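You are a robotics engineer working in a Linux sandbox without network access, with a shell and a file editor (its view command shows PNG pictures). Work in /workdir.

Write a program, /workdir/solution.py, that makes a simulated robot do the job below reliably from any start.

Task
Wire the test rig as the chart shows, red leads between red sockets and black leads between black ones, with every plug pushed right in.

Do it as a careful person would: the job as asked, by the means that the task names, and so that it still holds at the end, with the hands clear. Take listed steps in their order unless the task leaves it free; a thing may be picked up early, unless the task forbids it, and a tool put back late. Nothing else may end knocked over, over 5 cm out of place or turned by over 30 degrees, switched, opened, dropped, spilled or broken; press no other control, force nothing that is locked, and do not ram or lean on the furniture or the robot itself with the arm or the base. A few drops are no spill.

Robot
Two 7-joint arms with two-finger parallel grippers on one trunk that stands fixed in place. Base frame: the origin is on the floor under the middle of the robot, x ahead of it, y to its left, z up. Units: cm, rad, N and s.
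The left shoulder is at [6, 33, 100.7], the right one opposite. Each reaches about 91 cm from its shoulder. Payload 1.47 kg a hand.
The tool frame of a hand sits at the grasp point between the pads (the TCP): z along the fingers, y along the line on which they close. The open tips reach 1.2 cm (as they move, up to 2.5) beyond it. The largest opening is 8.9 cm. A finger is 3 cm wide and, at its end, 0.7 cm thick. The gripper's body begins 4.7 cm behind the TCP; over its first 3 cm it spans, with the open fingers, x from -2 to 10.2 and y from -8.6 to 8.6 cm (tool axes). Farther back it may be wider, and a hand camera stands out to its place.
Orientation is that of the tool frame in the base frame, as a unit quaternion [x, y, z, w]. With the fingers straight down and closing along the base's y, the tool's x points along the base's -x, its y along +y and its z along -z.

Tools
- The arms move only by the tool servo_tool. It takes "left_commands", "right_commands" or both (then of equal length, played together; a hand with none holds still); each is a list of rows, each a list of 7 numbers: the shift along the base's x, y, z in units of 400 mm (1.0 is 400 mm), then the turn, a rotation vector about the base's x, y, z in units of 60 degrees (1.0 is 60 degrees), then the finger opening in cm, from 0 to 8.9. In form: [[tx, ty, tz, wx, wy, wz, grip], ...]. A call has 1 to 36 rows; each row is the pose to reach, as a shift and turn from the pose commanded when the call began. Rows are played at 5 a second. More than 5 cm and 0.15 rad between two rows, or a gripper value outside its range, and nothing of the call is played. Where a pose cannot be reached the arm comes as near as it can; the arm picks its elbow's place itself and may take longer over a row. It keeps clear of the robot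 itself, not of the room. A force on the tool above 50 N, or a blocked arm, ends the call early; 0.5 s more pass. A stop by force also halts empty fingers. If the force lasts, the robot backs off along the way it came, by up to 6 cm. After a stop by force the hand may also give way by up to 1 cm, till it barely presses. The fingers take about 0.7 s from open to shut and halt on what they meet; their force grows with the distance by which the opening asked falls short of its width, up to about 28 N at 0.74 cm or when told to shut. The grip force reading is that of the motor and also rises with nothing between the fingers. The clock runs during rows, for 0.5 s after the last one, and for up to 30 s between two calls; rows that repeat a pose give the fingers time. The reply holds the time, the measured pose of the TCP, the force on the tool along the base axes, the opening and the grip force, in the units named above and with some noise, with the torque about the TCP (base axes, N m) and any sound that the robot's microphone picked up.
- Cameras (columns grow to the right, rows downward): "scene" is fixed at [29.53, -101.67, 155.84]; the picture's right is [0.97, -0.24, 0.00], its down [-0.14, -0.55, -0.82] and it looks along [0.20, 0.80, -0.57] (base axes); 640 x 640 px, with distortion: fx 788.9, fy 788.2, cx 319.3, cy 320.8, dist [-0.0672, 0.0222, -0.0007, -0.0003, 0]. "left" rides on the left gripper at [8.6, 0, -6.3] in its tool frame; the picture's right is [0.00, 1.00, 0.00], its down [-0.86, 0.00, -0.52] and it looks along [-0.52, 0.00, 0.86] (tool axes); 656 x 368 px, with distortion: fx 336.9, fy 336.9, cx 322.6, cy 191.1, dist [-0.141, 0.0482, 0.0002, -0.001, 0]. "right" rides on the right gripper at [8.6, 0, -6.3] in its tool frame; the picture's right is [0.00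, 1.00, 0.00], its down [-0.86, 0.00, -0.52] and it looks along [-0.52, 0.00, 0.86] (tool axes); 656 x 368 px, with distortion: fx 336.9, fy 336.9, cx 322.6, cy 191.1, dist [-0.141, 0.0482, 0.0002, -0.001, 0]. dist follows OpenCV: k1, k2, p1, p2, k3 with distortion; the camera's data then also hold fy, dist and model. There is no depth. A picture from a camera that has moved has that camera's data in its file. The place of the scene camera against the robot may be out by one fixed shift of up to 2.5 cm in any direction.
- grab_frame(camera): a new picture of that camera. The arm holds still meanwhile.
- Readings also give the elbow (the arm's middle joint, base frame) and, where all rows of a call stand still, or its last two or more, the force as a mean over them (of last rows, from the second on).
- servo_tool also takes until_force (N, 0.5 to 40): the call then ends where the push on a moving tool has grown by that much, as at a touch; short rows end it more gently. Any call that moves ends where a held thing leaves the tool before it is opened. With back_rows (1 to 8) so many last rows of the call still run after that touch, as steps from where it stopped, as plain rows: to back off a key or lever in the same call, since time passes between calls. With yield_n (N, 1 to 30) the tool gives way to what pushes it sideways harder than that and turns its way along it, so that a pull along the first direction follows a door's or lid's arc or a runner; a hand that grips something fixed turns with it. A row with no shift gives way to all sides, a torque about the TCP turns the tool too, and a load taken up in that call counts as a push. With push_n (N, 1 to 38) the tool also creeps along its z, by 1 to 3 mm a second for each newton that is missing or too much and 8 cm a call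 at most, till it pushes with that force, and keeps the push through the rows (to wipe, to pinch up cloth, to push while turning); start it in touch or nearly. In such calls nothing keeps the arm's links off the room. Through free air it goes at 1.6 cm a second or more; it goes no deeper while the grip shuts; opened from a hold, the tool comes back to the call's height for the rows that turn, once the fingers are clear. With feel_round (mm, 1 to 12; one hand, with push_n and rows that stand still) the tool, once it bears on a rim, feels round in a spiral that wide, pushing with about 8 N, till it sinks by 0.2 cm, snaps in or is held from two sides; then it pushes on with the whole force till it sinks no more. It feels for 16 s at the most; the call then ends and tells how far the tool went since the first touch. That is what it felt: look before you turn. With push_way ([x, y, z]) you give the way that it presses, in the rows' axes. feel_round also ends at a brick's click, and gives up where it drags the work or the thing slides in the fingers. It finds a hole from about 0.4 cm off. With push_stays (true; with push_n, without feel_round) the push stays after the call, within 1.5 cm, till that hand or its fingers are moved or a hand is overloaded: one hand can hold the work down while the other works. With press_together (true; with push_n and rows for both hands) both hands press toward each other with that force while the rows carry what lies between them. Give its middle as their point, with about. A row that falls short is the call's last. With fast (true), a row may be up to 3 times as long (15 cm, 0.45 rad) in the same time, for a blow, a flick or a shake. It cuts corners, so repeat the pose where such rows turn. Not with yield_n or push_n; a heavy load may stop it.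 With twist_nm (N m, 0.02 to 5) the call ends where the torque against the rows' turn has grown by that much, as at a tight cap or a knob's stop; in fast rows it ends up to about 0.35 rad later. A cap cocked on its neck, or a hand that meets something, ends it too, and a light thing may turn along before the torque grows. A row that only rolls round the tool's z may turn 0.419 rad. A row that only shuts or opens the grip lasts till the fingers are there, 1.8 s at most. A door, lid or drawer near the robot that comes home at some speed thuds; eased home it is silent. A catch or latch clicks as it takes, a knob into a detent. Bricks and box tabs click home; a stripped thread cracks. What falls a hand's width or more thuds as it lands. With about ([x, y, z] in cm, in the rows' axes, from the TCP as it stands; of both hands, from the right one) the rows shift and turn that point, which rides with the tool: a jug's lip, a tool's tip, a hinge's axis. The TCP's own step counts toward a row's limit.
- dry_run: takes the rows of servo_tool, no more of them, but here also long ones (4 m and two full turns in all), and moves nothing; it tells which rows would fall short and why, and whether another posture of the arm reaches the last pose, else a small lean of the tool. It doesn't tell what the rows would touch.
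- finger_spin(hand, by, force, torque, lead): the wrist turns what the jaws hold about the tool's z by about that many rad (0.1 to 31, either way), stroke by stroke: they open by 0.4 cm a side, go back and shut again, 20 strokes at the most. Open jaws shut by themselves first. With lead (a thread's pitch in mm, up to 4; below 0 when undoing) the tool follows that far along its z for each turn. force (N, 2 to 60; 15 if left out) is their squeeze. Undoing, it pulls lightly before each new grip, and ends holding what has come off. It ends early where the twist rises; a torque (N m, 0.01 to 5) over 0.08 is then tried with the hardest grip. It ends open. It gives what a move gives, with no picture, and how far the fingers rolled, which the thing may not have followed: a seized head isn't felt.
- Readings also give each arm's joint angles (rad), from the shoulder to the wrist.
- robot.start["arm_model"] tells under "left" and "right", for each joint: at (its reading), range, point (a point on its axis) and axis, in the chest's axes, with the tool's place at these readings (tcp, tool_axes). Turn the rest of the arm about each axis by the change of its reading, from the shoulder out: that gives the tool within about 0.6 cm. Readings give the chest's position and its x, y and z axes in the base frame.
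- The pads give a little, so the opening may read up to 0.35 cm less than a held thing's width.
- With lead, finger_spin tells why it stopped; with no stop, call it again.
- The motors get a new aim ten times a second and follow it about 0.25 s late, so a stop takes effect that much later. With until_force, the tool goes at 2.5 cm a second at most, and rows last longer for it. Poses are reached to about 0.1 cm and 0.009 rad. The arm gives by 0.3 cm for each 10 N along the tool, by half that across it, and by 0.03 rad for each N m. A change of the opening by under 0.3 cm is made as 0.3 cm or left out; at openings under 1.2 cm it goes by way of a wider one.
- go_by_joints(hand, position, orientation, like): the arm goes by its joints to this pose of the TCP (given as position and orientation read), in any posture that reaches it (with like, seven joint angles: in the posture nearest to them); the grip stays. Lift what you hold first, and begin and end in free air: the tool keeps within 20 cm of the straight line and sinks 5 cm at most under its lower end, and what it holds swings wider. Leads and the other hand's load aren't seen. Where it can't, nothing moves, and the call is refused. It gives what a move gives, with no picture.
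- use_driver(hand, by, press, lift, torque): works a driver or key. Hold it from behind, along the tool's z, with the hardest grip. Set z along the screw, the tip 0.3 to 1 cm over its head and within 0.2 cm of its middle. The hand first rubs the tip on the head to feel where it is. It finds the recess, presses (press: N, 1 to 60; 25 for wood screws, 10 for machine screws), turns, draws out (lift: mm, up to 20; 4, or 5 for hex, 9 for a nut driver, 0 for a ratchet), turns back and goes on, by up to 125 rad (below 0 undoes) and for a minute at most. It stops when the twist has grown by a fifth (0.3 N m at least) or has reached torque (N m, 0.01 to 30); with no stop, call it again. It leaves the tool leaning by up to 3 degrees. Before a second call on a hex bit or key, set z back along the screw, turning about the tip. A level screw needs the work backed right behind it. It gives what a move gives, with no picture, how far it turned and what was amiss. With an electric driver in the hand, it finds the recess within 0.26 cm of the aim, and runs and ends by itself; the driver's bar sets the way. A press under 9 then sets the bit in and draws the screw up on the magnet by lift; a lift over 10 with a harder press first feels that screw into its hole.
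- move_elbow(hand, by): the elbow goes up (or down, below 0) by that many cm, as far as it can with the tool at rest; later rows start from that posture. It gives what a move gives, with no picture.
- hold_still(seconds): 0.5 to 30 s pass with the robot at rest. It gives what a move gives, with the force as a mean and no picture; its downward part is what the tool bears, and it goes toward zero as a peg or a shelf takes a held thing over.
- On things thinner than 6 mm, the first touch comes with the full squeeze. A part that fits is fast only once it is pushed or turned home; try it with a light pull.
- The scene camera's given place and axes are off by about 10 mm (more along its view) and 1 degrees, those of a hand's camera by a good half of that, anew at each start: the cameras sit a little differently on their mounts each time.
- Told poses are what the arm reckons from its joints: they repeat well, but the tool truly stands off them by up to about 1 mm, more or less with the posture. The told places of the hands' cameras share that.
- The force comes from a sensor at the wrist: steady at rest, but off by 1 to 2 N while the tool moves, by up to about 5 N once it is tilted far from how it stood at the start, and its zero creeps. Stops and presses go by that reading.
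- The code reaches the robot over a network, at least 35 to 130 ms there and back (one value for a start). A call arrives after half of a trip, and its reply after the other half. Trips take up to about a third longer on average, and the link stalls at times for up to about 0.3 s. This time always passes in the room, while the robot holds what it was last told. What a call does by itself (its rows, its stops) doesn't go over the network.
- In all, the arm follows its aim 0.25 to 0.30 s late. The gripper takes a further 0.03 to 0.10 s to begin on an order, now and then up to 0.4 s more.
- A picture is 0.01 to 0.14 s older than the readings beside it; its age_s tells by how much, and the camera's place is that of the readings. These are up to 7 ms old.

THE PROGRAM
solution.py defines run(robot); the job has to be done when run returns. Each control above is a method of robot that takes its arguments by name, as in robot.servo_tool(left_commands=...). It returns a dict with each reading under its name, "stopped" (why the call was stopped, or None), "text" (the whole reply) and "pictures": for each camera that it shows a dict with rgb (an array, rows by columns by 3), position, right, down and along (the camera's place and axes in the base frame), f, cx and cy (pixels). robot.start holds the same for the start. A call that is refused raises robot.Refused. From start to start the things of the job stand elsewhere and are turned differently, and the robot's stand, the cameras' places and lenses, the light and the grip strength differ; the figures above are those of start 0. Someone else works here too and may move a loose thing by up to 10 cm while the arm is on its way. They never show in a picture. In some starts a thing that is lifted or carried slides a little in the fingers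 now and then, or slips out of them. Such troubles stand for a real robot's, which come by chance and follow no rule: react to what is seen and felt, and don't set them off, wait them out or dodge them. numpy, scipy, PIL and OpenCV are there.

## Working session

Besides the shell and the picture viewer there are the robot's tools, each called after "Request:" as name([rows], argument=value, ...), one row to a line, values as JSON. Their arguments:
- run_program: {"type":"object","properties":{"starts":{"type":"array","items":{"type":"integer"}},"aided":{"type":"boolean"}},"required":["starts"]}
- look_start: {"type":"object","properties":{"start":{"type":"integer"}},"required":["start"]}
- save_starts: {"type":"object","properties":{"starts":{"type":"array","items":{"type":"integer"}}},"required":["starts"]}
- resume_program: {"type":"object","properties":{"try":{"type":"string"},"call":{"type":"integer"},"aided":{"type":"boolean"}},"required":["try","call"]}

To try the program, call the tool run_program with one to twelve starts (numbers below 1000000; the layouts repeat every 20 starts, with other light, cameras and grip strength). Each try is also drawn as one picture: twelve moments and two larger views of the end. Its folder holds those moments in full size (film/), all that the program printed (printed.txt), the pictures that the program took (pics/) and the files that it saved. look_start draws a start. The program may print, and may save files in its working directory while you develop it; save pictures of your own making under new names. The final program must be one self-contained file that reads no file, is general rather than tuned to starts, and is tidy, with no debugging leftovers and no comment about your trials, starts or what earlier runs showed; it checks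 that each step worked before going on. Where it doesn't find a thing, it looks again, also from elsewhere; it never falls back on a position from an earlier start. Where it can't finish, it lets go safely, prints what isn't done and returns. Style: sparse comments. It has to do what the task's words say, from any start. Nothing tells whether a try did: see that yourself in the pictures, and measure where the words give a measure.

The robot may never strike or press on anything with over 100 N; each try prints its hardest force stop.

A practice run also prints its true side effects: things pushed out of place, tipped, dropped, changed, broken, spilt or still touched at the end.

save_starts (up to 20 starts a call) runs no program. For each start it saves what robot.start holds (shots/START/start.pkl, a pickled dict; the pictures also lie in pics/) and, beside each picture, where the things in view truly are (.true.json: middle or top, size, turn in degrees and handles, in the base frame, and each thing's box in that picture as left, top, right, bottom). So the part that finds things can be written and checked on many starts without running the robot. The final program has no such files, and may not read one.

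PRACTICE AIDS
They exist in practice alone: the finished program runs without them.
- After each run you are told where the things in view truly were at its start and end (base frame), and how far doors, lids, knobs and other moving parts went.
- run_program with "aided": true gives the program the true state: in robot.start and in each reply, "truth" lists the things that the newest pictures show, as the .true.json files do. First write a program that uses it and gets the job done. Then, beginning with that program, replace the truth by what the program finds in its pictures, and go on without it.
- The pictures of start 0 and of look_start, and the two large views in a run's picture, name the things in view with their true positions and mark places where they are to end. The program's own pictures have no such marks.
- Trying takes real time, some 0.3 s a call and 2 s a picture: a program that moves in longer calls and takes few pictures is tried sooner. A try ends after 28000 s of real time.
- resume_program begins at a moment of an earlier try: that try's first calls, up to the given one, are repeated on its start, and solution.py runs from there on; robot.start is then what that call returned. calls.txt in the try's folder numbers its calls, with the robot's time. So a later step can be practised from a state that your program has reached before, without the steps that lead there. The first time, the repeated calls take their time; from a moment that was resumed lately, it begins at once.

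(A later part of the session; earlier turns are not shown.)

```bash
cd /workdir; wc src/*.py; cat src/80_job.py
```

```text
    93    423   3031 src/10_geometry.py
   100    751   5163 src/20_kinematics.py
    85    490   3923 src/30_camera.py
    99    631   5196 src/40_sockets.py
   180   1032   8566 src/50_world.py
   261   1978  14729 src/55_leads.py
   249   1666  12975 src/57_pairing.py
   260   1441  12663 src/60_arm.py
   417   3065  21577 src/70_plan.py
   610   3458  31559 src/80_job.py
  2354  14935 119382 total
# ---------------------------------------------------------------- the job

MAX_SETBACKS = 28


class Job:
    def __init__(self, robot):
        self.robot, self.readings, self.heard_snap = robot, dict(robot.start), False
        self.world = World()
        self.arms = {hand: Arm(self, hand) for hand in HANDS}
        self.left, self.right = self.arms["left"], self.arms["right"]
        self.left.other, self.right.other = self.right, self.left
        # Until the wall has been seen, only the room that the left arm already takes is known to be free.
        self.world.wall = float(max((self.left.kin.balls(self.left.q, WIDE)[0, :, 1] + BALL_RADII).max(), 47.0))
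        self.leads = {colour: Leads(colour, self.world) for colour in COLOURS}
        self.setbacks = {task: 0 for task in itertools.product(CHART[::-1], COLOURS)}
        self.busy, self.task, self.focus = self.left, next(iter(self.setbacks)), 0.0
        self.failed, self.doubts, self.searches, self.shifts = [], [], 0, 0
        self.hole = self.blocked = None

    def call(self, name, **arguments):
        reply = getattr(self.robot, name)(**arguments)
        self.readings.update(reply)
        self.heard_snap |= any(line.startswith("heard") and "snap" in line for line in reply["text"].splitlines())
        return reply

    def use(self, arm):
        arm.other.park()
        self.busy = arm
        return arm

    def arm_choices(self):
        return sorted(((arm, 0.4 * (arm is not self.busy) + arm.mishaps) for arm in self.arms.values()),
                      key=lambda choice: choice[1])

    def plugs(self):
        return [plug for leads in self.leads.values() for plug in leads.loose + list(leads.seated.values())]

    def middle(self, link):
        return np.mean([self.world.sockets[key][1] for key in itertools.product(link, COLOURS)])

    # ------------------------------------------------------------ looking

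    def look_round(self, y, variant=0, arm=None):
        """Four pictures of the sockets and the bench before them, round one place along the row."""
        world = self.world
        dx, dy = ((0, 0), (4, -11), (-4, 11), (-9, 0), (9, 0), (0, -24), (0, 24))[variant % 7]
        y = min(y + dy, world.wall - 27)
        if arm is None:
            arm = self.busy if abs(y - self.busy.kin.shoulder[1]) < 42 else self.busy.other
        self.use(arm).set_grip(WIDE)
        side = 1 if arm.pose[0][1] > y else -1
        views = [arm.look_from([world.row + dx - back, y + side * aside, world.bench + 37],
                               [world.row + dx - aim, y + side * aside * 0.7, world.bench])
                 for back, aim, aside in ((20, 10, 9), (4, 11, 9), (4, 11, -9), (20, 12, -9))]
        return [view for view in views if view is not None]

    def find_sockets(self):
        """Find the sockets and calibrate both hand cameras on them; returns the pictures taken."""
        world, top = self.world, self.world.bench + 6.7
        views = [View(self.robot.start["pictures"][hand], arm.mount, hand, arm.grip) for hand, arm in self.arms.items()]
        first = [view.at_height(pixels, top)[0, 0] for view in views for pixels in find_pairs(view, top)]
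        if first:
            world.row = float(np.median(first))
        for arm in self.arms.values():
            arm.move(np.r_[arm.pose[0][:2], max(arm.pose[0][2], top + 26)], grip=WIDE)
        for variant in range(6):
            views += self.look_round(-16, variant, self.right) + self.look_round(22, variant, self.left)
            pairs = match_pairs(views, top)
            if len(pairs) == len(PORTS):
                break
            world.row = float(np.median([places[0, 0] for places, _ in pairs])) if pairs else 45.0 + 7 * variant
            views = views[-8:] if len(pairs) > len(PORTS) else views
        else:
            raise Trouble(f"{len(pairs)} socket pairs were found instead of {len(PORTS)}.")
        sockets, sightings = {}, []
        for port, (places, seen) in zip(PORTS, pairs):
            for k, colour in enumerate(COLOURS):
                sockets[port, colour] = places[k]
                sightings += [(view, (port, colour), pixels[k]) for view, pixels in seen]
        adjust(sockets, sightings, {hand: arm.mount for hand, arm in self.arms.items()})
        for view in views:
            view.place(view.mount)
        world.set_rig(sockets, views)
        return views

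    def survey(self):
        world, views = self.world, self.find_sockets()
        amplifier = world.units[0]
        world.wall = max(world.wall, amplifier.middle[1] + amplifier.high[1])
        wall = find_wall(views, world)
        if wall is None:
            view = self.left.look_from([world.row - 14, world.wall - 18, world.bench + 37],
                                       [world.row - 14, world.wall - 5, world.bench])
            wall = view and find_wall([view], world)
        if wall is not None:
            world.wall = wall - 0.5
        dev("survey", self, wall)
        self.take_in(views)

    def take_in(self, views):
        if len(views) < 2:
            return
        self.world.track(views, self.world.units)
        for view in views:
            add_maps(view, self.world)
        for leads in self.leads.values():
            leads.update(views)
        cords = [plug.cord for plug in self.plugs() if plug.port and plug.cord is not None]
        self.world.arches = np.concatenate([np.zeros((0, 3))] + cords)
        for red, black in itertools.product(*(self.leads[colour].free_leads() for colour in COLOURS)):
            if red[0].cord is not None and black[0].cord is not None:
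                votes = lies_over(views, self.world, red[0].cord, black[0].cord)
                if votes:
                    top, bottom = (red, black) if votes > 0 else (black, red)
                    for plug in top + bottom:
                        plug.under = (plug.under - set(bottom)) | (set(top) if plug in bottom else set())
        dev("seen", self, views)

    # ------------------------------------------------------------ handling a plug

    def look_closer(self, arm, plug, grasp):
        """Check from close by that the plug is still there, and refine its place."""
        views = [arm.look()]
        if arm.move(grasp.p + 3.5 * grasp.retreat, grasp.R, until_force=4):
            raise Trouble("something is in the way over a plug")
        views.append(arm.look())
        for view in views:
            add_maps(view, self.world)
        near = fit_plug(views, self.world, plug.colour, plug.centre, plug.axis, 0.4)
        dev("near", plug, near)
        found_twice = any(norm(plug.centre - spot) < 0.5 for spot in self.doubts) and plug.score > 0.7
        if near is not None and plug.refine(near, views[1].p, self.world.bench):
            grasp.follow(plug)
        elif not (found_twice or (near is None and grasp.kind == "ends")):
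            self.doubts.append(plug.centre)
            self.leads[plug.colour].forget(plug)
            raise Trouble("a plug is no longer where it was seen")

    def close_on(self, arm, grasp):
        room = min(grasp.tip_room(self.world), 0.45 if grasp.kind == "ends" else 1.0)
        feel = room < 0.7 and grasp.retreat[2] > 0.8
        way = interpolate([arm.pose] + [(grasp.p + gap * grasp.retreat, grasp.R) for gap in (2.2, 0.9)])
        way += interpolate([way[-1], (grasp.p - (room + 0.35) * feel * grasp.retreat, grasp.R)], 0.25)
        touched = arm.play(way, until_force=3)
        short = (arm.pose[0] - grasp.p) @ grasp.retreat
        dev("touch", touched, short, room, feel)
        if touched and short > grasp.slack:
            raise Trouble("the fingers met something on their way to a plug")
        if touched or feel:
            arm.move(arm.pose[0] + (0.08 if touched else 0.2) * grasp.retreat)
        arm.set_grip(0)
        if not grasp.holds(arm.width):
            raise Trouble(f"the fingers closed to {arm.width:.1f} cm, which is not the width of the {grasp.kind}")
        grasp.settle(arm.pose)
        arm.force_at_grasp = arm.force

    def take(self, plug, plan):
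        arm, grasp = self.use(plan.arm), plan.grasp
        arm.set_grip(grasp.opening)
        if not arm.take_posture(plan.posture):
            arm.mishaps += 0.5
            arm.bad_postures.append(plan.posture)
            raise Trouble("the arm found no way to a plug")
        standing = grasp.kind != "cord" and self.world.socket_under(plug) is not None
        try:
            if grasp.kind != "cord" and not standing:
                self.look_closer(arm, plug, grasp)
            self.close_on(arm, grasp)
        except Trouble:
            self.failed.append((grasp.p, grasp.R))
            self.let_go(arm, grasp)
            raise
        if standing and not plug.port:
            arm.move(arm.pose[0] + 2 * UP, step=0.4, until_force=14)

    def let_go(self, arm, grasp):
        arm.set_grip(grasp.opening)
        p, R = arm.pose
        if p[2] < self.world.bench + 12:
            arm.move(p + 5 * unit(UP - 2 * R[:, 2]), until_force=5)

    def draw_out(self, arm, grasp, plug):
        """If the held plug was held back by a cord that is caught under a unit, pull that cord free."""
        snag, held = snag_to_draw(self.world, plug), arm.pose[1] @ grasp.centre
        dev("snag", snag, arm.force_at_stop - arm.force_at_grasp)
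        if snag is None or grasp.kind == "cord" or not grasp.holds(arm.width):
            return
        back, pulls = snag.spot - arm.pose[0] - held, [np.inf]
        if (arm.force_at_stop - arm.force_at_grasp) @ unit(back) < 1.5:
            return
        plug.cord = None
        for length in np.arange(max(norm(back), 13), CORD_LENGTH, 3):
            place = snag.foot + length * snag.way
            line = interpolate([arm.pose, (place - held, arm.pose[1])], 1.0)
            if plug.mate is not None and plug.mate.port and norm(place - plug.mate.tail) > CORD_LENGTH - 3:
                break
            if arm.end_of(line) is None or arm.play(line, until_force=12):
                break
            pulls.append(norm(arm.force - arm.force_at_grasp))
            dev("drawn", length, pulls[-1])
            if pulls[-1] > 17 or (len(pulls) > 3 and max(pulls[-2:]) < 2.5):
                break

    def carry(self, arm, grasp, plug, waypoints, force=5.0):
        stopped = arm.feel_through(waypoints, force)
        if stopped:
            self.draw_out(arm, grasp, plug)
        return stopped

    def route_to_bench(self, arm, grasp, plug, aim):
        others = [other for other in self.plugs() if other not in (plug, plug.mate)]
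        if plug.mate is not None:
            others.append(Plug(plug.colour, plug.mate.centre, plug.mate.axis))
            others[-1].cord = None if plug.mate.cord is None else plug.mate.cord[:18]
        clutter = clutter_near(plug, others, self.world.bench, arm.pose[0], 45)
        anchor = next((end for end in (plug, plug.mate) if end is not None and end.port), None)
        routes = ways_to_bench(self.world, grasp, arm.pose, clutter, anchor, aim)[:120]
        safe = (route for route in routes if arm.end_of(interpolate([arm.pose] + route), 0.1) is not None)
        return next((route for route in itertools.islice(safe, 6) if arm.can_follow(route)), None)

    def lay_down(self, arm, grasp, plug, aim=None, way_back=()):
        """Put what the hand holds down on open bench, going as far along `way_back` as that needs."""
        for waypoint in [None, *way_back]:
            if waypoint is not None:
                arm.feel_through([waypoint], 6)
            if arm.width < 0.1:
                break
            route = self.route_to_bench(arm, grasp, plug, aim)
            dev("lay", route and route[-1][0])
            if route is not None and not self.carry(arm, grasp, plug, route, 6):
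                break
            if route is not None and grasp.kind == "cord" and norm(arm.pose[0] - grasp.p) < 1.5:
                break
        if arm.width > 0.1:
            p, R = arm.pose
            drop = min((p + R @ grasp.centre)[2] - PIN_R, lowest_finger((p, R)) - 0.15) - self.world.bench
            way = interpolate([(p, R), (p - drop * UP, R)], 0.25)
            while len(way) > 1 and arm.end_of(way, -1) is None:
                way.pop()
            arm.play(way, until_force=3)
            if grasp.kind != "cord":
                plug.centre, plug.axis = arm.pose[0] + arm.pose[1] @ grasp.centre, arm.pose[1] @ grasp.axis
        self.let_go(arm, grasp)

    def hover(self, arm, grasp, key, yaw):
        if arm.feel_through([grasp.hover(self.world.sockets[key], yaw)]):
            raise Trouble("the hand met something over a socket")

    def line_up(self, arm, grasp, key, yaw, least_clarity):
        """Measure the held plug and the hole in one picture; returns whether the hole is in sight."""
        for _ in range(4):
            if not grasp.holds(arm.width):
                raise Trouble("a plug slipped out of the fingers")
            view, before, socket = arm.look(), grasp.tip, self.world.sockets[key]
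            centre, axis, clear = fit_held(view, arm.pose, grasp.centre, grasp.axis)
            tilt = np.arccos(min(1.0, axis @ grasp.axis))
            hole, plain = find_hole(view, socket)
            dev("held", centre - grasp.centre, axis, tilt, clear, hole - socket, plain)
            if clear.sum() < least_clarity + 2 * tilt:
                centre, axis, tilt = grasp.centre, grasp.axis, 0.0
            grasp.centre, grasp.axis = centre, axis
            moved = plain < 0.75 and self.world.track([view], [self.world.unit_of(key)])
            if plain >= 0.75 or moved:
                self.hole = self.world.sockets[key] if moved else hole
            if norm(grasp.tip - before) < 0.25 and tilt < 0.1 and not moved:
                return plain >= 0.75
            way = interpolate([arm.pose, grasp.hover(self.hole, yaw), grasp.over(self.hole, yaw, -PIN_L)])
            if tilt >= 0.1 and not (-0.1 < axis[2] < 0.55 and arm.end_of(way, -0.5) is not None):
                raise Trouble("a plug has turned too far in the fingers")
            self.hover(arm, grasp, key, yaw)
        raise Trouble("the plug does not stay still in the fingers")

    def regrip(self, arm, grasp, depth):
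        """Take a fresh hold, well clear of the top, of a plug that stands part way in its socket."""
        arm.set_grip(RELEASE)
        p, R = arm.pose
        self.hole = np.r_[(p + R @ grasp.tip)[:2], self.hole[2]]
        centre = self.hole + (REACH - min(depth, PIN_L - 0.3)) * UP
        arm.move(p + max(0.2, self.hole[2] + 1.0 - lowest_finger(arm.pose)) * UP)
< truncated lines 293-325 >
...tep=0.15, until_force=2.5)
                floor = min(floor, arm.pose[0][2])
                line = [(np.r_[p[:2], floor], R) for p in (start + 0.6 * unit(end - start), end)]
                arm.play(interpolate([arm.pose] + line, 0.45), until_force=3)
                dev("stroke", end - start, floor - start[2], norm(arm.pose[0] - start))
                # Rising from the stroke's end could hook a cord that the fingers have slid under.
                arm.move(np.r_[start[:2], floor + 0.3], step=1.0, until_force=6)
            arm.feel_through([(start + 2 * UP, R)])

    def cords_over(self, key, reach):
        """The plugs of finished leads whose cords pass within reach of a socket."""
        return [plug for leads in self.leads.values() for plug in leads.seated.values()
                if plug not in leads.open_ends() and plug.cord is not None
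                and (norm((plug.cord - self.world.sockets[key]) * [1, 1, 0.5]) < reach).any()]

    def insert(self, arm, grasp, key, yaw):
        self.hole, covered, angles = self.world.sockets[key], self.cords_over(key, 1.0), itertools.cycle((0, 0.8, -0.5))
        for least_clarity in (1.25, 0.9, 1.25, 0.9):
            if covered:
                self.line_up(arm, grasp, key, yaw, least_clarity)
                self.sweep(arm, grasp, key, yaw, next(angles))
                self.hover(arm, grasp, key, yaw)
            in_sight = self.line_up(arm, grasp, key, yaw, least_clarity)
            depth, snapped = self.push_home(arm, grasp, self.hole, yaw)
            if depth > 0.7 and snapped:
                self.press_down(arm, grasp, depth)
                return
            self.blocked, covered = key, depth > 0.7 or not in_sight
            if depth > 0.7:
                self.regrip(arm, grasp, depth)
            else:
                self.hole = self.world.sockets[key]
            arm.move(arm.pose[0] + (2 + np.clip(depth, -1, PIN_L)) * UP, step=0.5, until_force=14)
            self.hover(arm, grasp, key, yaw)
        raise Trouble("a plug did not go home")

    def choose_way(self, arm, grasp, key):
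        """The best way on from where the arm now stands that its controller, too, can follow."""
        ways = ways_to_socket(self.world, grasp, key)
        if ways:
            paths = [interpolate([arm.pose] + way.route + way.finish, 5.0, 0.2) for way in ways]
            cost = simulate(arm, [arm.q] * len(ways), paths) + [way.cost for way in ways]
            for i in np.argsort(cost)[:8]:
                dev("way", cost[i], ways[i].yaw, len(ways[i].route))
                if np.isfinite(cost[i]) and arm.can_follow(ways[i].route + ways[i].finish[:2]):
                    return ways[i]
        return None

    def leave(self, arm, yaw):
        arm.set_grip(RELEASE)
        arm.feel_through(way_out(arm.pose, yaw), 4)

    def plug_in(self, plug, port, plan):
        arm, grasp, key = plan.arm, plan.grasp, (port, plug.colour)
        dev("plan", plug, port, plan)
        self.take(plug, plan)
        way, way_back = self.choose_way(arm, grasp, key), []
        try:
            if way is None:
                arm.bad_postures.append(plan.posture)
                raise Trouble("the arm has no way from a plug to its socket")
            for waypoint in way.route:
                stopped = self.carry(arm, grasp, plug, [waypoint])
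                if stopped:
                    arm.mishaps += 0.5
                    raise Trouble(f"a plug could not be carried to its socket ({stopped})")
                way_back.insert(0, waypoint)
            self.insert(arm, grasp, key, way.yaw)
        except Trouble:
            self.failed.append((grasp.p, grasp.R))
            self.lay_down(arm, grasp, plug, self.handy_place(port), way_back or grasp.way_back())
            raise
        self.leads[plug.colour].seat(plug, port)
        self.leave(arm, way.yaw)
        self.failed, self.searches, self.shifts, self.blocked = [], 0, 0, None
        for arm in self.arms.values():
            arm.mishaps, arm.bad_postures = 0, []

    def reseat(self, link, plug):
        """If a look from lower down bears out that a plug has been pulled part way out, press it home."""
        self.task, self.focus = (link, plug.colour), plug.centre[1]
        self.take_in(self.look_round(self.focus, 3))
        if not plug.proud:
            plug.false_alarms += 1
            return
        print(f"The {plug.colour} plug in {plug.port} is not right in.")
        self.setbacks[self.task] += 4
        self.hole, self.heard_snap = self.world.sockets[plug.port, plug.colour], False
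        plug.centre = self.hole + (BARREL_L / 2 + 0.8) * UP
        plan = best_plan(self.arm_choices(), self.grasps_of(plug)[:8], lambda grasp: [way_off(grasp)])
        if plan is None:
            raise Trouble("no way was found to press a plug")
        dev("shift", plug, plan)
        self.take(plug, plan)
        try:
            for _ in range(2):
                self.press_down(plan.arm, plan.grasp, PIN_L)
        finally:
            self.leave(plan.arm, way_off(plan.grasp).yaw)
        plug.proud, plug.false_alarms = False, 0 if self.heard_snap else 2

    def handy_place(self, port):
        """Where along the bench a plug for this port is best laid; near the shoulders, only the middle is handy."""
        socket = self.world.sockets[port, "red"]
        return socket[1] * (0.4 if socket[0] < 56 else 0.7)

    # ------------------------------------------------------------ the order of work

    def grasps_of(self, plug, least_contact=1.0):
        return barrel_grasps(self.world, plug, self.plugs(), self.failed, least_contact)

    def plan_insertion(self, plug, port):
        grasps = self.grasps_of(plug)[:4]
        for lean in (0.28, 0.4):
            grasps += barrel_grasps(self.world, plug, self.plugs(), self.failed, 0.9, [lean])[:1]
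        return best_plan(self.arm_choices(), cheapest(grasps),
                         lambda grasp: ways_to_socket(self.world, grasp, (port, plug.colour)))

    def plan_shift(self, plug):
        """How to draw a plug into the open by any hold; of a seated plug, its lead's loose end."""
        near = (self.world, plug, self.plugs(), self.failed)
        grasps = cord_grasps(*near)[:4]
        if not plug.port:
            grasps += self.grasps_of(plug, 0.6)[:2] + end_grasps(*near)[:6]
            if plug.mate is not None and plug.mate.port:
                grasps += cord_grasps(self.world, plug.mate, *near[2:])[:2]
        return best_plan(self.arm_choices(), cheapest(grasps), lambda grasp: [way_up(grasp)])

    def shift(self, plug, plan, aim=None):
        dev("shift", plug, plan)
        self.shifts += 1
        self.take(plug, plan)
        self.lay_down(plan.arm, plan.grasp, plug, aim, plan.grasp.way_back())
        if plan.grasp.kind == "cord":
            self.leads[plug.colour].forget(plug.mate if plug.port else plug)

    def uncover(self, key):
        """Lay a finished lead that lies over a socket to the front; False if there is none that can be taken."""
        owners, ways = {}, {}
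        for plug in self.cords_over(key, 3.0):
            for grasp in cord_grasps(self.world, plug, self.plugs(), self.failed):
                if grasp.trail > 15:
                    owners[grasp] = plug
                    ways[grasp] = way_to_front(self.world, grasp, self.middle((plug.port, PARTNER[plug.port])))
        plan = best_plan(self.arm_choices(), cheapest(ways)[:8], lambda grasp: [ways[grasp]])
        if plan is None:
            return False
        dev("shift", owners[plan.grasp], plan)
        self.take(owners[plan.grasp], plan)
        plan.arm.move(plan.arm.pose[0] + 0.6 * UP, until_force=8)
        plan.arm.feel_through(ways[plan.grasp].route, 3.5)
        self.let_go(plan.arm, plan.grasp)
        return True

    def advance(self, choices):
        """Take the best of (cost, link, plug, port): put the plug in, or first move it to where it can be taken."""
        best, shift_plans = (np.inf,), {}
        for cost, link, plug, port in sorted(choices, key=lambda choice: choice[0]):
            if best[0] < cost + 1.5:
                break
            plan = self.plan_insertion(plug, port)
            dev("option", cost, plug, port, plan)
            if plan is not None and cost + plan.cost < best[0]:
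                best = (cost + plan.cost, link, plug, port, plan, False)
            strain = 6.5 if plan is None else plan.cost - plan.grasp.cost
            cost += 1.3 + 1.5 * min(self.shifts, 2) + min(strain, 6.5)
            if cost < best[0] and plug not in shift_plans:
                plan = shift_plans[plug] = self.plan_shift(plug)
                if plan is not None and cost + plan.grasp.cost < best[0]:
                    best = (cost + plan.grasp.cost, link, plug, port, plan, True)
        if len(best) == 1:
            self.doubts += [plug.centre for plug in shift_plans]
            raise Missing("no way was found to take a plug")
        _, link, plug, port, plan, shift_first = best
        self.task, self.focus = (link, plug.colour), 0.5 * (plug.centre[1] + self.middle(link))
        if shift_first:
            out_of_reach = plan.grasp.kind == "barrel" and self.world.rig_distance(plug.centre) > 3
            aim = self.handy_place(port) if out_of_reach or self.shifts else None
            self.focus = plug.centre[1] - 4 if aim is None else 0.5 * (aim + plug.centre[1])
            self.setbacks[self.task] += 0.5
            self.shift(plug, plan, aim)
        else:
            self.plug_in(plug, port, plan)

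    def finish_lead(self, link, end):
        self.task, self.focus = (link, end.colour), self.middle(link) + 4
        if end.mate is not None and (end.surety > 0.7 or self.searches > 2):
            self.advance([(0, link, end.mate, PARTNER[end.port])])
            return
        plan = self.plan_shift(end) if self.searches and self.searches % 2 == 0 else None
        if plan is None:
            raise Missing(f"the other end of a {end.colour} lead was not found")
        self.searches += 1
        self.setbacks[self.task] += 1
        self.shift(end, plan)

    def beginnings(self, leads):
        """Ways to begin a lead of one colour, as (cost, link, plug, port)."""
        world = self.world
        links = [link for link in CHART if not any(port in leads.seated for port in link)]
        groups = leads.free_leads()

        def doubt(group):
            return 4 * (len(group) == 1) + sum(8 * max(0, 0.8 - plug.score)
                                               + sum(norm(plug.centre - spot) < 1.5 for spot in self.doubts)
                                               for plug in group)

        def misfit(link, group):
            return (np.mean([plug.centre[1] for plug in group]) - self.middle(link) - 10) ** 2 + 1000 * doubt(group)

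        count = min(len(links), len(groups))
        matches = min((list(zip(some, others)) for some in itertools.combinations(links, count)
                       for others in itertools.permutations(groups, count)),
                      key=lambda match: sum(misfit(*pair) for pair in match))
        for link, group in matches:
            setbacks = self.setbacks[link, leads.colour]
            gaps = [float(world.rig_distance(plug.centre)) for plug in group]
            covered = any(top.port is None for plug in group for top in plug.under)
            # From right to left, the finished leads hang clear of the plugs that are still to be taken.
            cost = 2.5 * CHART[::-1].index(link) + 4 * covered + 0.08 * min(*gaps, 15) + 0.3 * setbacks + doubt(group)
            # Close to the shoulder, a hand reaches OUT only from the right, so the red plug has to go in first.
            if "OUT" in link and leads.colour == "black" and "OUT" not in self.leads["red"].seated:
                cost += 3 + 4 * (world.sockets["OUT", "red"][0] < 56)
            caught = [snag is not None and snag.vanishes for snag in (snag_to_draw(world, plug) for plug in group)]
            for plug, gap, short in zip(group, gaps, caught) if setbacks < MAX_SETBACKS else ():
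                later = 0.5 * (gap > min(gaps)) + 8 * (any(caught) and not short)
                if plug.mate is not None:
                    # The cord will draw the second plug toward the rig.
                    drawn = Plug(plug.colour, plug.mate.centre + 2.5 * AHEAD, plug.mate.axis)
                    later += min([3.2] + [grasp.cost for grasp in barrel_grasps(world, drawn, [], [])])
                yield cost + later, link, plug, link[1]
                yield cost + later + 1.2, link, plug, link[0]

    def ends_in(self, link, colour):
        return [plug for port, plug in self.leads[colour].seated.items() if port in link]

    def undone(self):
        return [task for task in self.setbacks if sum(not plug.proud for plug in self.ends_in(*task)) < 2]

    def to_do(self):
        return [task for task in self.undone() if self.setbacks[task] < MAX_SETBACKS]

    def step(self):
        key, self.blocked = self.blocked, None
        if key is not None and self.uncover(key):
            return
        begun = [(link, plug) for link, colour in self.to_do() for plug in self.ends_in(link, colour)]
        if begun:
            link, plug = max(begun, key=lambda pair: pair[1].proud)
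            if plug.proud:
                self.reseat(link, plug)
            else:
                self.finish_lead(link, plug)
            return
        self.task = self.to_do()[0]
        self.focus = self.middle(self.task[0]) + 6
        choices = [choice for leads in self.leads.values() for choice in self.beginnings(leads)]
        if not choices:
            raise Missing("no free lead was found")
        self.advance(choices)

    def withdraw(self):
        for arm in (self.busy, self.busy.other):
            arm.set_grip(max(arm.grip, RELEASE))
            arm.get_clear()
            arm.park()

    def work(self):
        self.survey()
        while self.to_do():
            variant = 0
            try:
                self.step()
            except Trouble as trouble:
                print(f"{'-'.join(self.task[0])}, {self.task[1]}: {trouble}")
                self.setbacks[self.task] += 1
                if isinstance(trouble, Missing):
                    self.searches += 1
                    variant = self.searches - 1
                elif self.failed:
                    variant = (len(self.failed) - 1) % 5
            self.busy.get_clear()
            self.take_in(self.look_round(self.focus, variant))
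            if not self.to_do():
                for link in CHART[::2]:
                    self.take_in(self.look_round(self.middle(link)))


def run(robot):
    job = Job(robot)
    try:
        job.work()
    except (Trouble, robot.Refused) as trouble:
        print(trouble)
    finally:
        job.withdraw()
    for link, colour in job.undone():
        print(f"Not done: the {colour} lead from {link[0]} to {link[1]}.")
```

```bash
cd /workdir; cat dev/probe_only.py; cat dev/build.sh; cat dev/tr.sh; cat /tmp/h5.py; cat /tmp/sub.py; cat dev/off.py
```

```text
_init = Job.__init__
def _only(self, robot):
    _init(self, robot)
    for task in self.setbacks:
        if task != (("OUT", "IN"), "black"): self.setbacks[task] = 99
    self.task = (("OUT", "IN"), "black")
    self.setbacks[self.task] = 5
Job.__init__ = _only
_beg = Job.beginnings
def _begin(self, leads):
    k = int(self.robot.start['pictures']['scene']['f'] * 10) % 3
    for c in _beg(self, leads):
        if c[1] == CHART[0] and leads.colour == 'black': yield c
Job.beginnings = _begin
_verdict = lambda robot: ' | '.join(l.strip()[:70] for l in open('log.txt') if l.startswith(('GUARD', 'TRACK', 'PUSHED', 'OUT-', 'The ', 'SHIFT'))) + ' '.join(l.split()[2] for l in open('log.txt') if l.startswith('DRAWN'))
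#!/bin/sh
cd /workdir; cat src/*.py dev/devwrap.py > solution.py; python3 -m py_compile solution.py && echo built
#!/bin/sh
# compact list of plans and troubles
awk '/^  #[0-9]/{n=$1; if ($0 ~ /leant/) printf " LEANT%s", n} /^PLAN/{printf "\n%s %s %s %s:", n, $2, substr($3,1,1), ($0 ~ /left cost/ ? "L":"R")} /^SHIFT/{printf "\n%s shift %s %s %s:", n, substr($2,1,1), ($0 ~ /left cost/ ? "L":"R"), ($0 ~ / cord /?"cord":($0 ~ / ends /?"ends":"barrel"))} /^PUSHED/{printf " %s%s", $2, ($3=="True"?"!":"")} /^PULLED/{printf " pull%s", $2} /^STROKE/{printf "~"} /^(OUT-|LOW-|HIGH-)/{sub(/^[^:]*: /,""); printf " [%s %s]", n, substr($0,1,52)} /^(The |Not done)/{printf " [%s]", $0} /^SEEN/{printf " s%s", $2} END{print ""}' runs/$1/log.txt
exec(open('/workdir/dev/off.py').read())
import io,contextlib
vals=[]
def dev(w,*a):
    if w=='proud': vals.append(min(a[2]))
runs=sorted(glob.glob('runs/041_*'))[int(sys.argv[1])::2]
for run in runs:
    N=len(glob.glob(run+'/seen*.pkl')); out=[]
    for n in (range(17,N+1) if '225' in run else range(N-2,N+1)):
        fs=looks(run,n)[-4:]
        if len(set(fs))<4: continue
        job,st=offjob(run,n); V=[mkview(f,st) for f in fs]
        for v in V: add_maps(v,job.world)
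        for L in job.leads.values():
            L.check_seated(V); out+=[(n,p.port,p.colour) for p in L.seated.values() if p.proud]
    job,st=offjob(run,N); costs=[]
    t=time.time()
    for p in [p for p in job.plugs() if p.port][::3]:
        c=p.centre; p.centre=job.world.sockets[p.port,p.colour]+(BARREL_L/2+0.8)*UP
        plan=best_plan(job.arm_choices(), job.grasps_of(p)[:8], lambda grasp: [way_off(grasp)]); p.centre=c
        costs.append(f'{p.port[:2]}{p.colour[0]} '+('None' if plan is None else f'{plan.arm.hand[0]}{plan.cost:.1f}/{plan.grasp.cost:.1f} y{way_off(plan.grasp).yaw:.1f}'))
    print(run[-3:],out,costs,'%.0fs'%(time.time()-t),flush=True)
print(len(vals),np.percentile(vals,[50,90,95]))
def sub(f,a,b):
    f='/workdir/'+f; s=open(f).read(); assert s.count(a)==1,(f,a,s.count(a)); open(f,'w').write(s.replace(a,b))
import glob,pickle,time,json,sys,os
for f in sorted(glob.glob('/workdir/src/*.py')): exec(compile(open(f).read(),f,'exec'))
def dev(*a): pass
np.set_printoptions(precision=2,suppress=True,linewidth=200)
def load(path):
    d=json.load(open(path.replace('.png','.json')))
    d['rgb']=cv2.imread(path)[:,:,::-1].copy()
    return d
def loadrun(run):
    st=pickle.load(open(f'{run}/state.pkl','rb'))
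    w=World(); w.wall=max(st.get('wall',0),st['sockets']['OUT','red'][1]+17)
    w.set_rig(st['sockets'],[mkview(f,st) for f in looks(run,1)] if os.path.exists(f'{run}/seen01.pkl') else [])
    return st,w
def mkview(f,st,opening=8.9):
    h='left' if 'left' in os.path.basename(f) else 'right'
    v=View(load(f),st['mounts'][h],h,opening); v.name=os.path.basename(f); return v
def draw(v,plugs=(),paths=(),w=None):
    im=v.rgb.copy()
    P=lambda x:np.clip(v.project(np.array(x))[0],-2000,2000).round().astype(np.int32)
    for k,p in enumerate(paths):
        if p is not None and len(p):
            uv=P(p); uv=uv[uv[:,0]>-900]
            if len(uv): cv2.polylines(im,[uv],False,[(0,255,255),(0,255,0),(255,0,255),(255,255,0),(80,120,255),(255,160,0)][k%6],1)
    for p in plugs:
        a=P([p.centre-p.axis*1.35,p.centre+p.axis*1.35,p.tip])
        if (a>-900).all():
            cv2.line(im,tuple(a[0]),tuple(a[1]),(0,255,0),1); cv2.circle(im,tuple(a[2]),3,(0,0,255),1)
            cv2.putText(im,'%.2f'%p.score,tuple(a[2]+4),0,0.35,(255,255,255))
    if w:
        for m,ax,lo,hi in [(b.middle,b.axes,b.low,b.high) for b in w.units]:
            for z in (0,lo[2]):
                uv=P(m+np.array([[lo[0],lo[1],z],[hi[0],lo[1],z],[hi[0],hi[1],z],[lo[0],hi[1],z]])@ax.T)
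                for q in uv: cv2.circle(im,tuple(q),2,(0,255,255),-1)
    cv2.putText(im,getattr(v,'name',''),(3,12),0,0.4,(255,255,0))
    return im
def save(ims,out,cols=2):
    ims=list(ims)
    while len(ims)%cols: ims.append(ims[0]*0)
    cv2.imwrite(out,np.vstack([np.hstack(ims[i:i+cols]) for i in range(0,len(ims),cols)])[:,:,::-1])
def looks(run,n):
    """Picture files that fed SEEN n."""
    L=open(f'{run}/log.txt').read().splitlines()
    i=[k for k,l in enumerate(L) if l.startswith(f'SEEN {n} ')][0]
    c=int(L[i].split()[3])
    return [f'{run}/pics/'+l.split()[-1] for l in L[:i] if ' look ' in l][-min(c,8):]
class _Fake:
    class Refused(Exception): pass
    def __init__(s,S): s.start=pickle.load(open(f'/workdir/shots/{S%20}/start.pkl','rb'))
def setq(job,h,q):
    a=job.arms[h]; p,R=(x[0] for x in a.kin.forward(q)[:2])
    job.readings.update({f'{h}_joint angles':q,f'{h}_position':p,f'{h}_orientation':Rotation.from_matrix(R).as_quat()})
def offjob(run,n):
    """A job in the state of SEEN n of a run."""
    S=int(run.split('start')[-1]); job=Job(_Fake(S)); st,w=loadrun(run)
    job.world.__dict__.update(w.__dict__); w=job.world
    d=pickle.load(open(f'{run}/seen{n:02d}.pkl','rb'))
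    if 'sockets' in d:
        w.wall=st['wall']
        for b in w.units:
            pl=np.array([d['sockets'][k] for k in b.local]); side=pl[0]-pl[-1]; b.put(pl.mean(0),np.arctan2(-side[0],side[1])); w.sockets.update(b.sockets())
    for h in HANDS: setq(job,h,d['q'][h]); job.arms[h].parked=d['parked'][h]; job.arms[h].mount[:]=st['mounts'][h]
    for c,L in d['leads'].items():
        by={}
        for e in L:
            p=Plug(c,e['centre'],e['axis'],e['score']); job.leads[c].loose.append(p); by[e.get('id')]=p
            if e['port']: job.leads[c].seat(p,e['port'])
            p.cord=e['cord']
        for e in L:
            if 'id' in e: by[e['id']].mate=by.get(e['mate']); by[e['id']].surety=3
    w.arches=np.concatenate([np.zeros((0,3))]+[p.cord for p in job.plugs() if p.port and p.cord is not None])
    return job,st
def pp(p): return 'None' if p is None else f'{p.colour[0]}{p.centre}{p.axis}{p.score:.2f}'
def pg(g): return f'{g.kind} {g.cost:.2f} retreat {g.retreat} axis {g.axis} centre {g.centre} open {g.opening} trail {g.trail:.0f}'
def pplan(p): return 'None' if p is None else f'{p.arm.hand} cost {p.cost:.2f} {pg(p.grasp)}'
```

```bash
cd /workdir; sed -n 286,330p src/80_job.py; grep -n "proud\|false_alarms" src/*.py; sed -n '/^def stands_proud/,/^def /p' src/55_leads.py src/57_pairing.py; sed -n '/def check_seated/,/    def [a-z]/p' src/57_pairing.py; cat dev/devwrap.py | head -150
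```

```text
    def push_home(self, arm, grasp, hole, yaw):
        """Lower the pin into the hole and push; returns how deep it went, and whether it snapped in."""
        # Coming down the line of sight makes up for the one thing that the picture can't tell.
        way = interpolate([arm.pose, grasp.sighting(hole, yaw, 2.0), grasp.sighting(hole, yaw, 0.7)], 1.0)
        way += interpolate([way[-1], grasp.sighting(hole, yaw, 0.05), grasp.over(hole, yaw, -PIN_L - 0.4)], 0.2)
        self.heard_snap = False
        arm.play(way, until_force=4)
        dev("first", arm.pose[0] - grasp.over(hole, yaw, 0)[0])
        if grasp.depth(arm.pose, hole) > -0.6:
            arm.play([arm.pose] * 8, push_n=22, push_way=(-UP).tolist(), feel_round=5,
                     about=(arm.pose[1] @ grasp.tip + PIN_L / 2 * UP).tolist())
        dev("pushed", arm, grasp.depth(arm.pose, hole), self.heard_snap)
        return grasp.depth(arm.pose, hole), self.heard_snap

    def press_down(self, arm, grasp, depth):
        """Press a plug that has snapped in once more; a fresh hold takes any side load off its pin."""
        self.regrip(arm, grasp, depth)
        dev("regripped", arm.pose[0], arm.force, arm.width)
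        arm.play([arm.pose] * 6, push_n=20, push_way=(-UP).tolist())
        dev("pressed", arm.pose[0], arm.force, arm.width)

    def sweep(self, arm, grasp, key, yaw, angle):
        """Brush cords off a socket with the tip of the pin; one under the barrel keeps the plug from going home."""
        floor, R = np.inf, arm.pose[1]
        for start, end in strokes(self.world, grasp, key, yaw, angle):
            if not arm.feel_through([(start + 2 * UP, R), (start + 0.7 * UP, R)], 4):
                arm.move(start - 0.5 * UP, step=0.15, until_force=2.5)
                floor = min(floor, arm.pose[0][2])
                line = [(np.r_[p[:2], floor], R) for p in (start + 0.6 * unit(end - start), end)]
                arm.play(interpolate([arm.pose] + line, 0.45), until_force=3)
                dev("stroke", end - start, floor - start[2], norm(arm.pose[0] - start))
                # Rising from the stroke's end could hook a cord that the fingers have slid under.
                arm.move(np.r_[start[:2], floor + 0.3], step=1.0, until_force=6)
            arm.feel_through([(start + 2 * UP, R)])

    def cords_over(self, key, reach):
        """The plugs of finished leads whose cords pass within reach of a socket."""
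        return [plug for leads in self.leads.values() for plug in leads.seated.values()
                if plug not in leads.open_ends() and plug.cord is not None
                and (norm((plug.cord - self.world.sockets[key]) * [1, 1, 0.5]) < reach).any()]

    def insert(self, arm, grasp, key, yaw):
        self.hole, covered, angles = self.world.sockets[key], self.cords_over(key, 1.0), itertools.cycle((0, 0.8, -0.5))
        for least_clarity in (1.25, 0.9, 1.25, 0.9):
src/55_leads.py:10:        self.proud, self.false_alarms = False, 0
src/57_pairing.py:93:    def stands_proud(self, views, socket):
src/57_pairing.py:102:        dev("proud", self.colour, socket, covered)
src/57_pairing.py:116:            plug.proud = port in self.seated and plug.false_alarms < 2 and self.stands_proud(slanting, socket)
src/80_job.py:395:        if not plug.proud:
src/80_job.py:396:            plug.false_alarms += 1
src/80_job.py:412:        plug.proud, plug.false_alarms = False, 0 if self.heard_snap else 2
src/80_job.py:550:        return [task for task in self.setbacks if sum(not plug.proud for plug in self.ends_in(*task)) < 2]
src/80_job.py:561:            link, plug = max(begun, key=lambda pair: pair[1].proud)
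src/80_job.py:562:            if plug.proud:
    def check_seated(self, views):
        for port, plug in list(self.seated.items()):
            socket = self.world.sockets[port, self.colour]
            plug.centre, plug.axis = socket + BARREL_L / 2 * UP, -UP
            slanting = [view for view in views if unit(view.p - socket)[2] < 0.9 and norm(view.p - socket) < 48
                        and view.sample(view.free, outline(view, socket, (1, 2, 3.4), (-0.5, 0.5))).min() > 0.99]
            if len(slanting) < 2:
                continue
            if self.is_empty(slanting, socket):
                print(f"The {self.colour} plug is no longer in {port}.")
                self.unseat(plug)
            plug.proud = port in self.seated and plug.false_alarms < 2 and self.stands_proud(slanting, socket)

    def update(self, views):

# ---- development only
import time as _time, pickle as _pickle, sys as _sys, os as _os, glob as _glob
np.set_printoptions(precision=2, suppress=True, linewidth=220)
class _Log:
    def __init__(s, robot):
        s.r = robot; s.start = robot.start; s.Refused = robot.Refused; s.n = 0; s.t0 = _time.time()
    def __getattr__(s, name):
        f = getattr(s.r, name)
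        def g(**k):
            try: r = f(**k)
            except s.Refused as e:
                print('  # refused', name, e); raise
            s.n += 1
            if name == 'grab_frame' and r.get('truth'): _Log.truths.append(r['truth'])
            if name == 'dry_run':
                print(f'  #{s.n} dry', r['text'][-230:] if 'short' in r['text'] else 'ok'); return r
            h = k.get('hand') or k.get('camera') or ('left' if 'left_commands' in k else 'right')
            if name == 'grab_frame':
                fs = sorted(_glob.glob('pics/*.png'))
                print(f'  #{s.n} look {h} {_os.path.basename(fs[-1]) if fs else ""}')
                _Log.pics += 1
            else:
                ex = {a: b for a, b in k.items() if not a.endswith('commands') and a not in ('hand', 'position', 'orientation', 'like', 'push_way')}
                print(f"  #{s.n} {name[:5]} {h} n{len(k.get(h + '_commands', []))} {ex or ''} t{r['time']} real{_time.time() - s.t0:.0f} p{r[h + '_position']} F{r[h + '_contact_force']} w{r[h + '_gripper_width']} q{np.array(r[h + '_joint angles'])}",
                      ('dq %.2f' % np.abs(np.array(k['like']) - r[h + '_joint angles']).max()) if 'like' in k else '', (r['stopped'] or '')[:110],
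                      [l for l in r['text'].split('\n') if ':' not in l or l.split(':')[0].startswith(('sound', 'heard', 'feel'))] or '')
            return r
        return g
_Log.pics = 0; _Log.truths = []; _Log.job = None
def _verdict(robot):
    if not _Log.truths: return ''
    _Log.truths.append(robot.grab_frame(camera='scene')['truth'])
    S = _Log.job.world.sockets; out = []; heights = {}
    def where(t):
        k = min(S, key=lambda k: norm(S[k][:2] - t['centre'][:2]))
        return k if norm(S[k][:2] - t['centre'][:2]) < 1.0 and t['tilt'] < 10 else None
    for T in _Log.truths[-14:]:
        for t in T:
            if 'plug' in t['name'] and where(t): heights[where(t)] = t['centre'][2] - {'OUT': 81.3, 'WOOFER': 82.8, 'TWEETER': 82.8}.get(where(t)[0], 80.8)
    T = _Log.truths[-1]; n = 0
    for i, t in enumerate(T[:-2]):
        if 'plug' not in t['name'] and 'plug' in T[i + 1]['name'] and 'plug' in T[i + 2]['name']:
            a, b = where(T[i + 1]), where(T[i + 2]); n += 1
            if not (a and b and PARTNER[a[0]] == b[0] and a[1] == b[1] == t['name'].split()[0]): out.append(f'BAD {a} {b}')
    if n < 5: out.append(f'only {n} leads listed')
    out += [f'HIGH {k} {v:.1f}' for k, v in heights.items() if v > 0.15]
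    return f'verdict {out or "ok"} heights known {len(heights)}'
def _p(p): return 'None' if p is None else f'{p.colour[0]}{p.centre}{p.axis}{p.score:.2f}'
def _plan(p): return 'None' if p is None else f'{p.arm.hand} cost {p.cost:.2f} grasp {p.grasp.cost:.2f} {p.grasp.kind} retreat {p.grasp.retreat} axis {p.grasp.axis} centre {p.grasp.centre} open {p.grasp.opening}'
def _draw(v, plugs):
    im = v.rgb.copy()
    P = lambda x: np.clip(v.project(np.array(x))[0], -2000, 2000).round().astype(np.int32)
    for k, p in enumerate(plugs):
        if p.cord is not None:
            uv = P(p.cord); uv = uv[uv[:, 0] > -900]
            for q in uv: cv2.circle(im, tuple(q), 1, (0, 255, 255) if p.colour == 'red' else (0, 255, 0), -1)
        a = P([p.centre - p.axis * 1.35, p.centre + p.axis * 1.35, p.tip])
        if (a > -900).all():
            cv2.line(im, tuple(a[0]), tuple(a[1]), (255, 255, 255), 1); cv2.circle(im, tuple(a[2]), 3, (0, 0, 255), 1)
    return im
_seen = [0]
def dev(what, *a):
    if what == 'survey':
        job = _Log.job = a[0]
        print('SURVEY', a[1:], job.world.bench, job.left.mount, job.right.mount)
        _pickle.dump(dict(sockets=dict(job.world.sockets), wall=job.world.wall, mounts={h: x.mount for h, x in job.arms.items()}), open('state.pkl', 'wb'))
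    elif what == 'seen':
        job, views = a; _seen[0] += 1
        print('SEEN', _seen[0], 'views', len(views), 'bench %.2f' % job.world.bench)
        for L in job.leads.values():
            ends = L.open_ends() + L.loose
            for i, p in enumerate(ends):
                print('     ', i, p.port or '', _p(p), 'mate', ends.index(p.mate) if p.mate in ends else None, '%.1f' % p.surety, 'cord', None if p.cord is None else len(p.cord), 'gap %.1f' % job.world.rig_distance(p.centre), 'UNDER' if any(t.port is None for t in p.under) else '')
        ims = [_draw(v, job.plugs()) for v in views[-8:]]
        if len(ims) % 2: ims.append(ims[0] * 0)
        cv2.imwrite(f'seen{_seen[0]:02d}.jpg', np.vstack([np.hstack(ims[i:i + 2]) for i in range(0, len(ims), 2)])[:, :, ::-1])
        _pickle.dump(dict(leads={c: (L.loose, L.seated) for c, L in job.leads.items()} and {c: [dict(centre=p.centre, axis=p.axis, port=p.port, score=p.score, cord=p.cord, id=id(p), mate=id(p.mate)) for p in L.loose + list(L.seated.values())] for c, L in job.leads.items()},
                          q={h: x.q for h, x in job.arms.items()}, parked={h: x.parked for h, x in job.arms.items()}, bench=job.world.bench, sockets=dict(job.world.sockets)), open(f'seen{_seen[0]:02d}.pkl', 'wb'))
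    elif what == 'arch': print('ARCH', a[0].colour, a[0].port, [(e.port or _p(e), round(v[0], 2)) for e, v in a[2].items()], 'OK' if a[1] in a[2] else 'NOT FOLLOWED')
    elif what == 'near': print('NEAR', _p(a[0]), '->', _p(a[1]))
    elif what == 'plan': print('PLAN', a[1], _p(a[0]), _plan(a[2]))
    elif what == 'track':
        if a[1] > a[2] + 0.08: print('TRACK', list(a[0].local)[0][0], '%.2f %.2f' % a[1:3], a[3], '%.3f' % a[4], 'MOVED' if a[1] >= max(0.44, a[2] + (0.1 if norm(a[3]) < 1.5 and abs(a[4]) < 0.1 else 0.25)) else '')
    elif what == 'option': print('   option %.2f' % a[0], a[2], _p(a[1]), _plan(a[3])[:60])
    elif what == 'shift': print('SHIFT', _p(a[0]), _plan(a[1]))
    elif what == 'pushed': print('PUSHED %.2f' % a[1], a[2])
    elif what == 'covered':
        if len(a[1]) >= 2 and max(a[1]) < 0.65: print('COVERED', a[0], np.array(a[1]))
    elif what == 'proud':
        if min(a[2]) > 0.22: print('PROUD', a[0], a[1], np.array(a[2]))
    elif what == 'touch': print('TOUCH', bool(a[0]), np.array(a[1:]))
    else: print(what.upper(), *[np.round(x, 2) if isinstance(x, (float, np.ndarray)) else x for x in a])
_run = run
def run(robot):
    out = _sys.stdout
    _sys.stdout = open('log.txt', 'w', buffering=1)
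    try:
        _run(_Log(robot))
    finally:
        _sys.stdout = out
        L = open('log.txt').read().splitlines()
        print(_verdict(robot), 'pushes', sum(l.startswith('PUSHED') for l in L), 'shifts', sum(l.startswith('SHIFT') for l in L), 'strokes', sum(l.startswith('STROKE') for l in L), 'leant', sum('leant' in l for l in L), 'troubles', sum(l.startswith(('OUT-', 'LOW-', 'HIGH-')) for l in L), 'guards', sum(l.startswith('GUARD') for l in L), 'drawn', sum(l.startswith('DRAWN') for l in L), *[l[10:] for l in L if l.startswith('Not done')][-2:])
```

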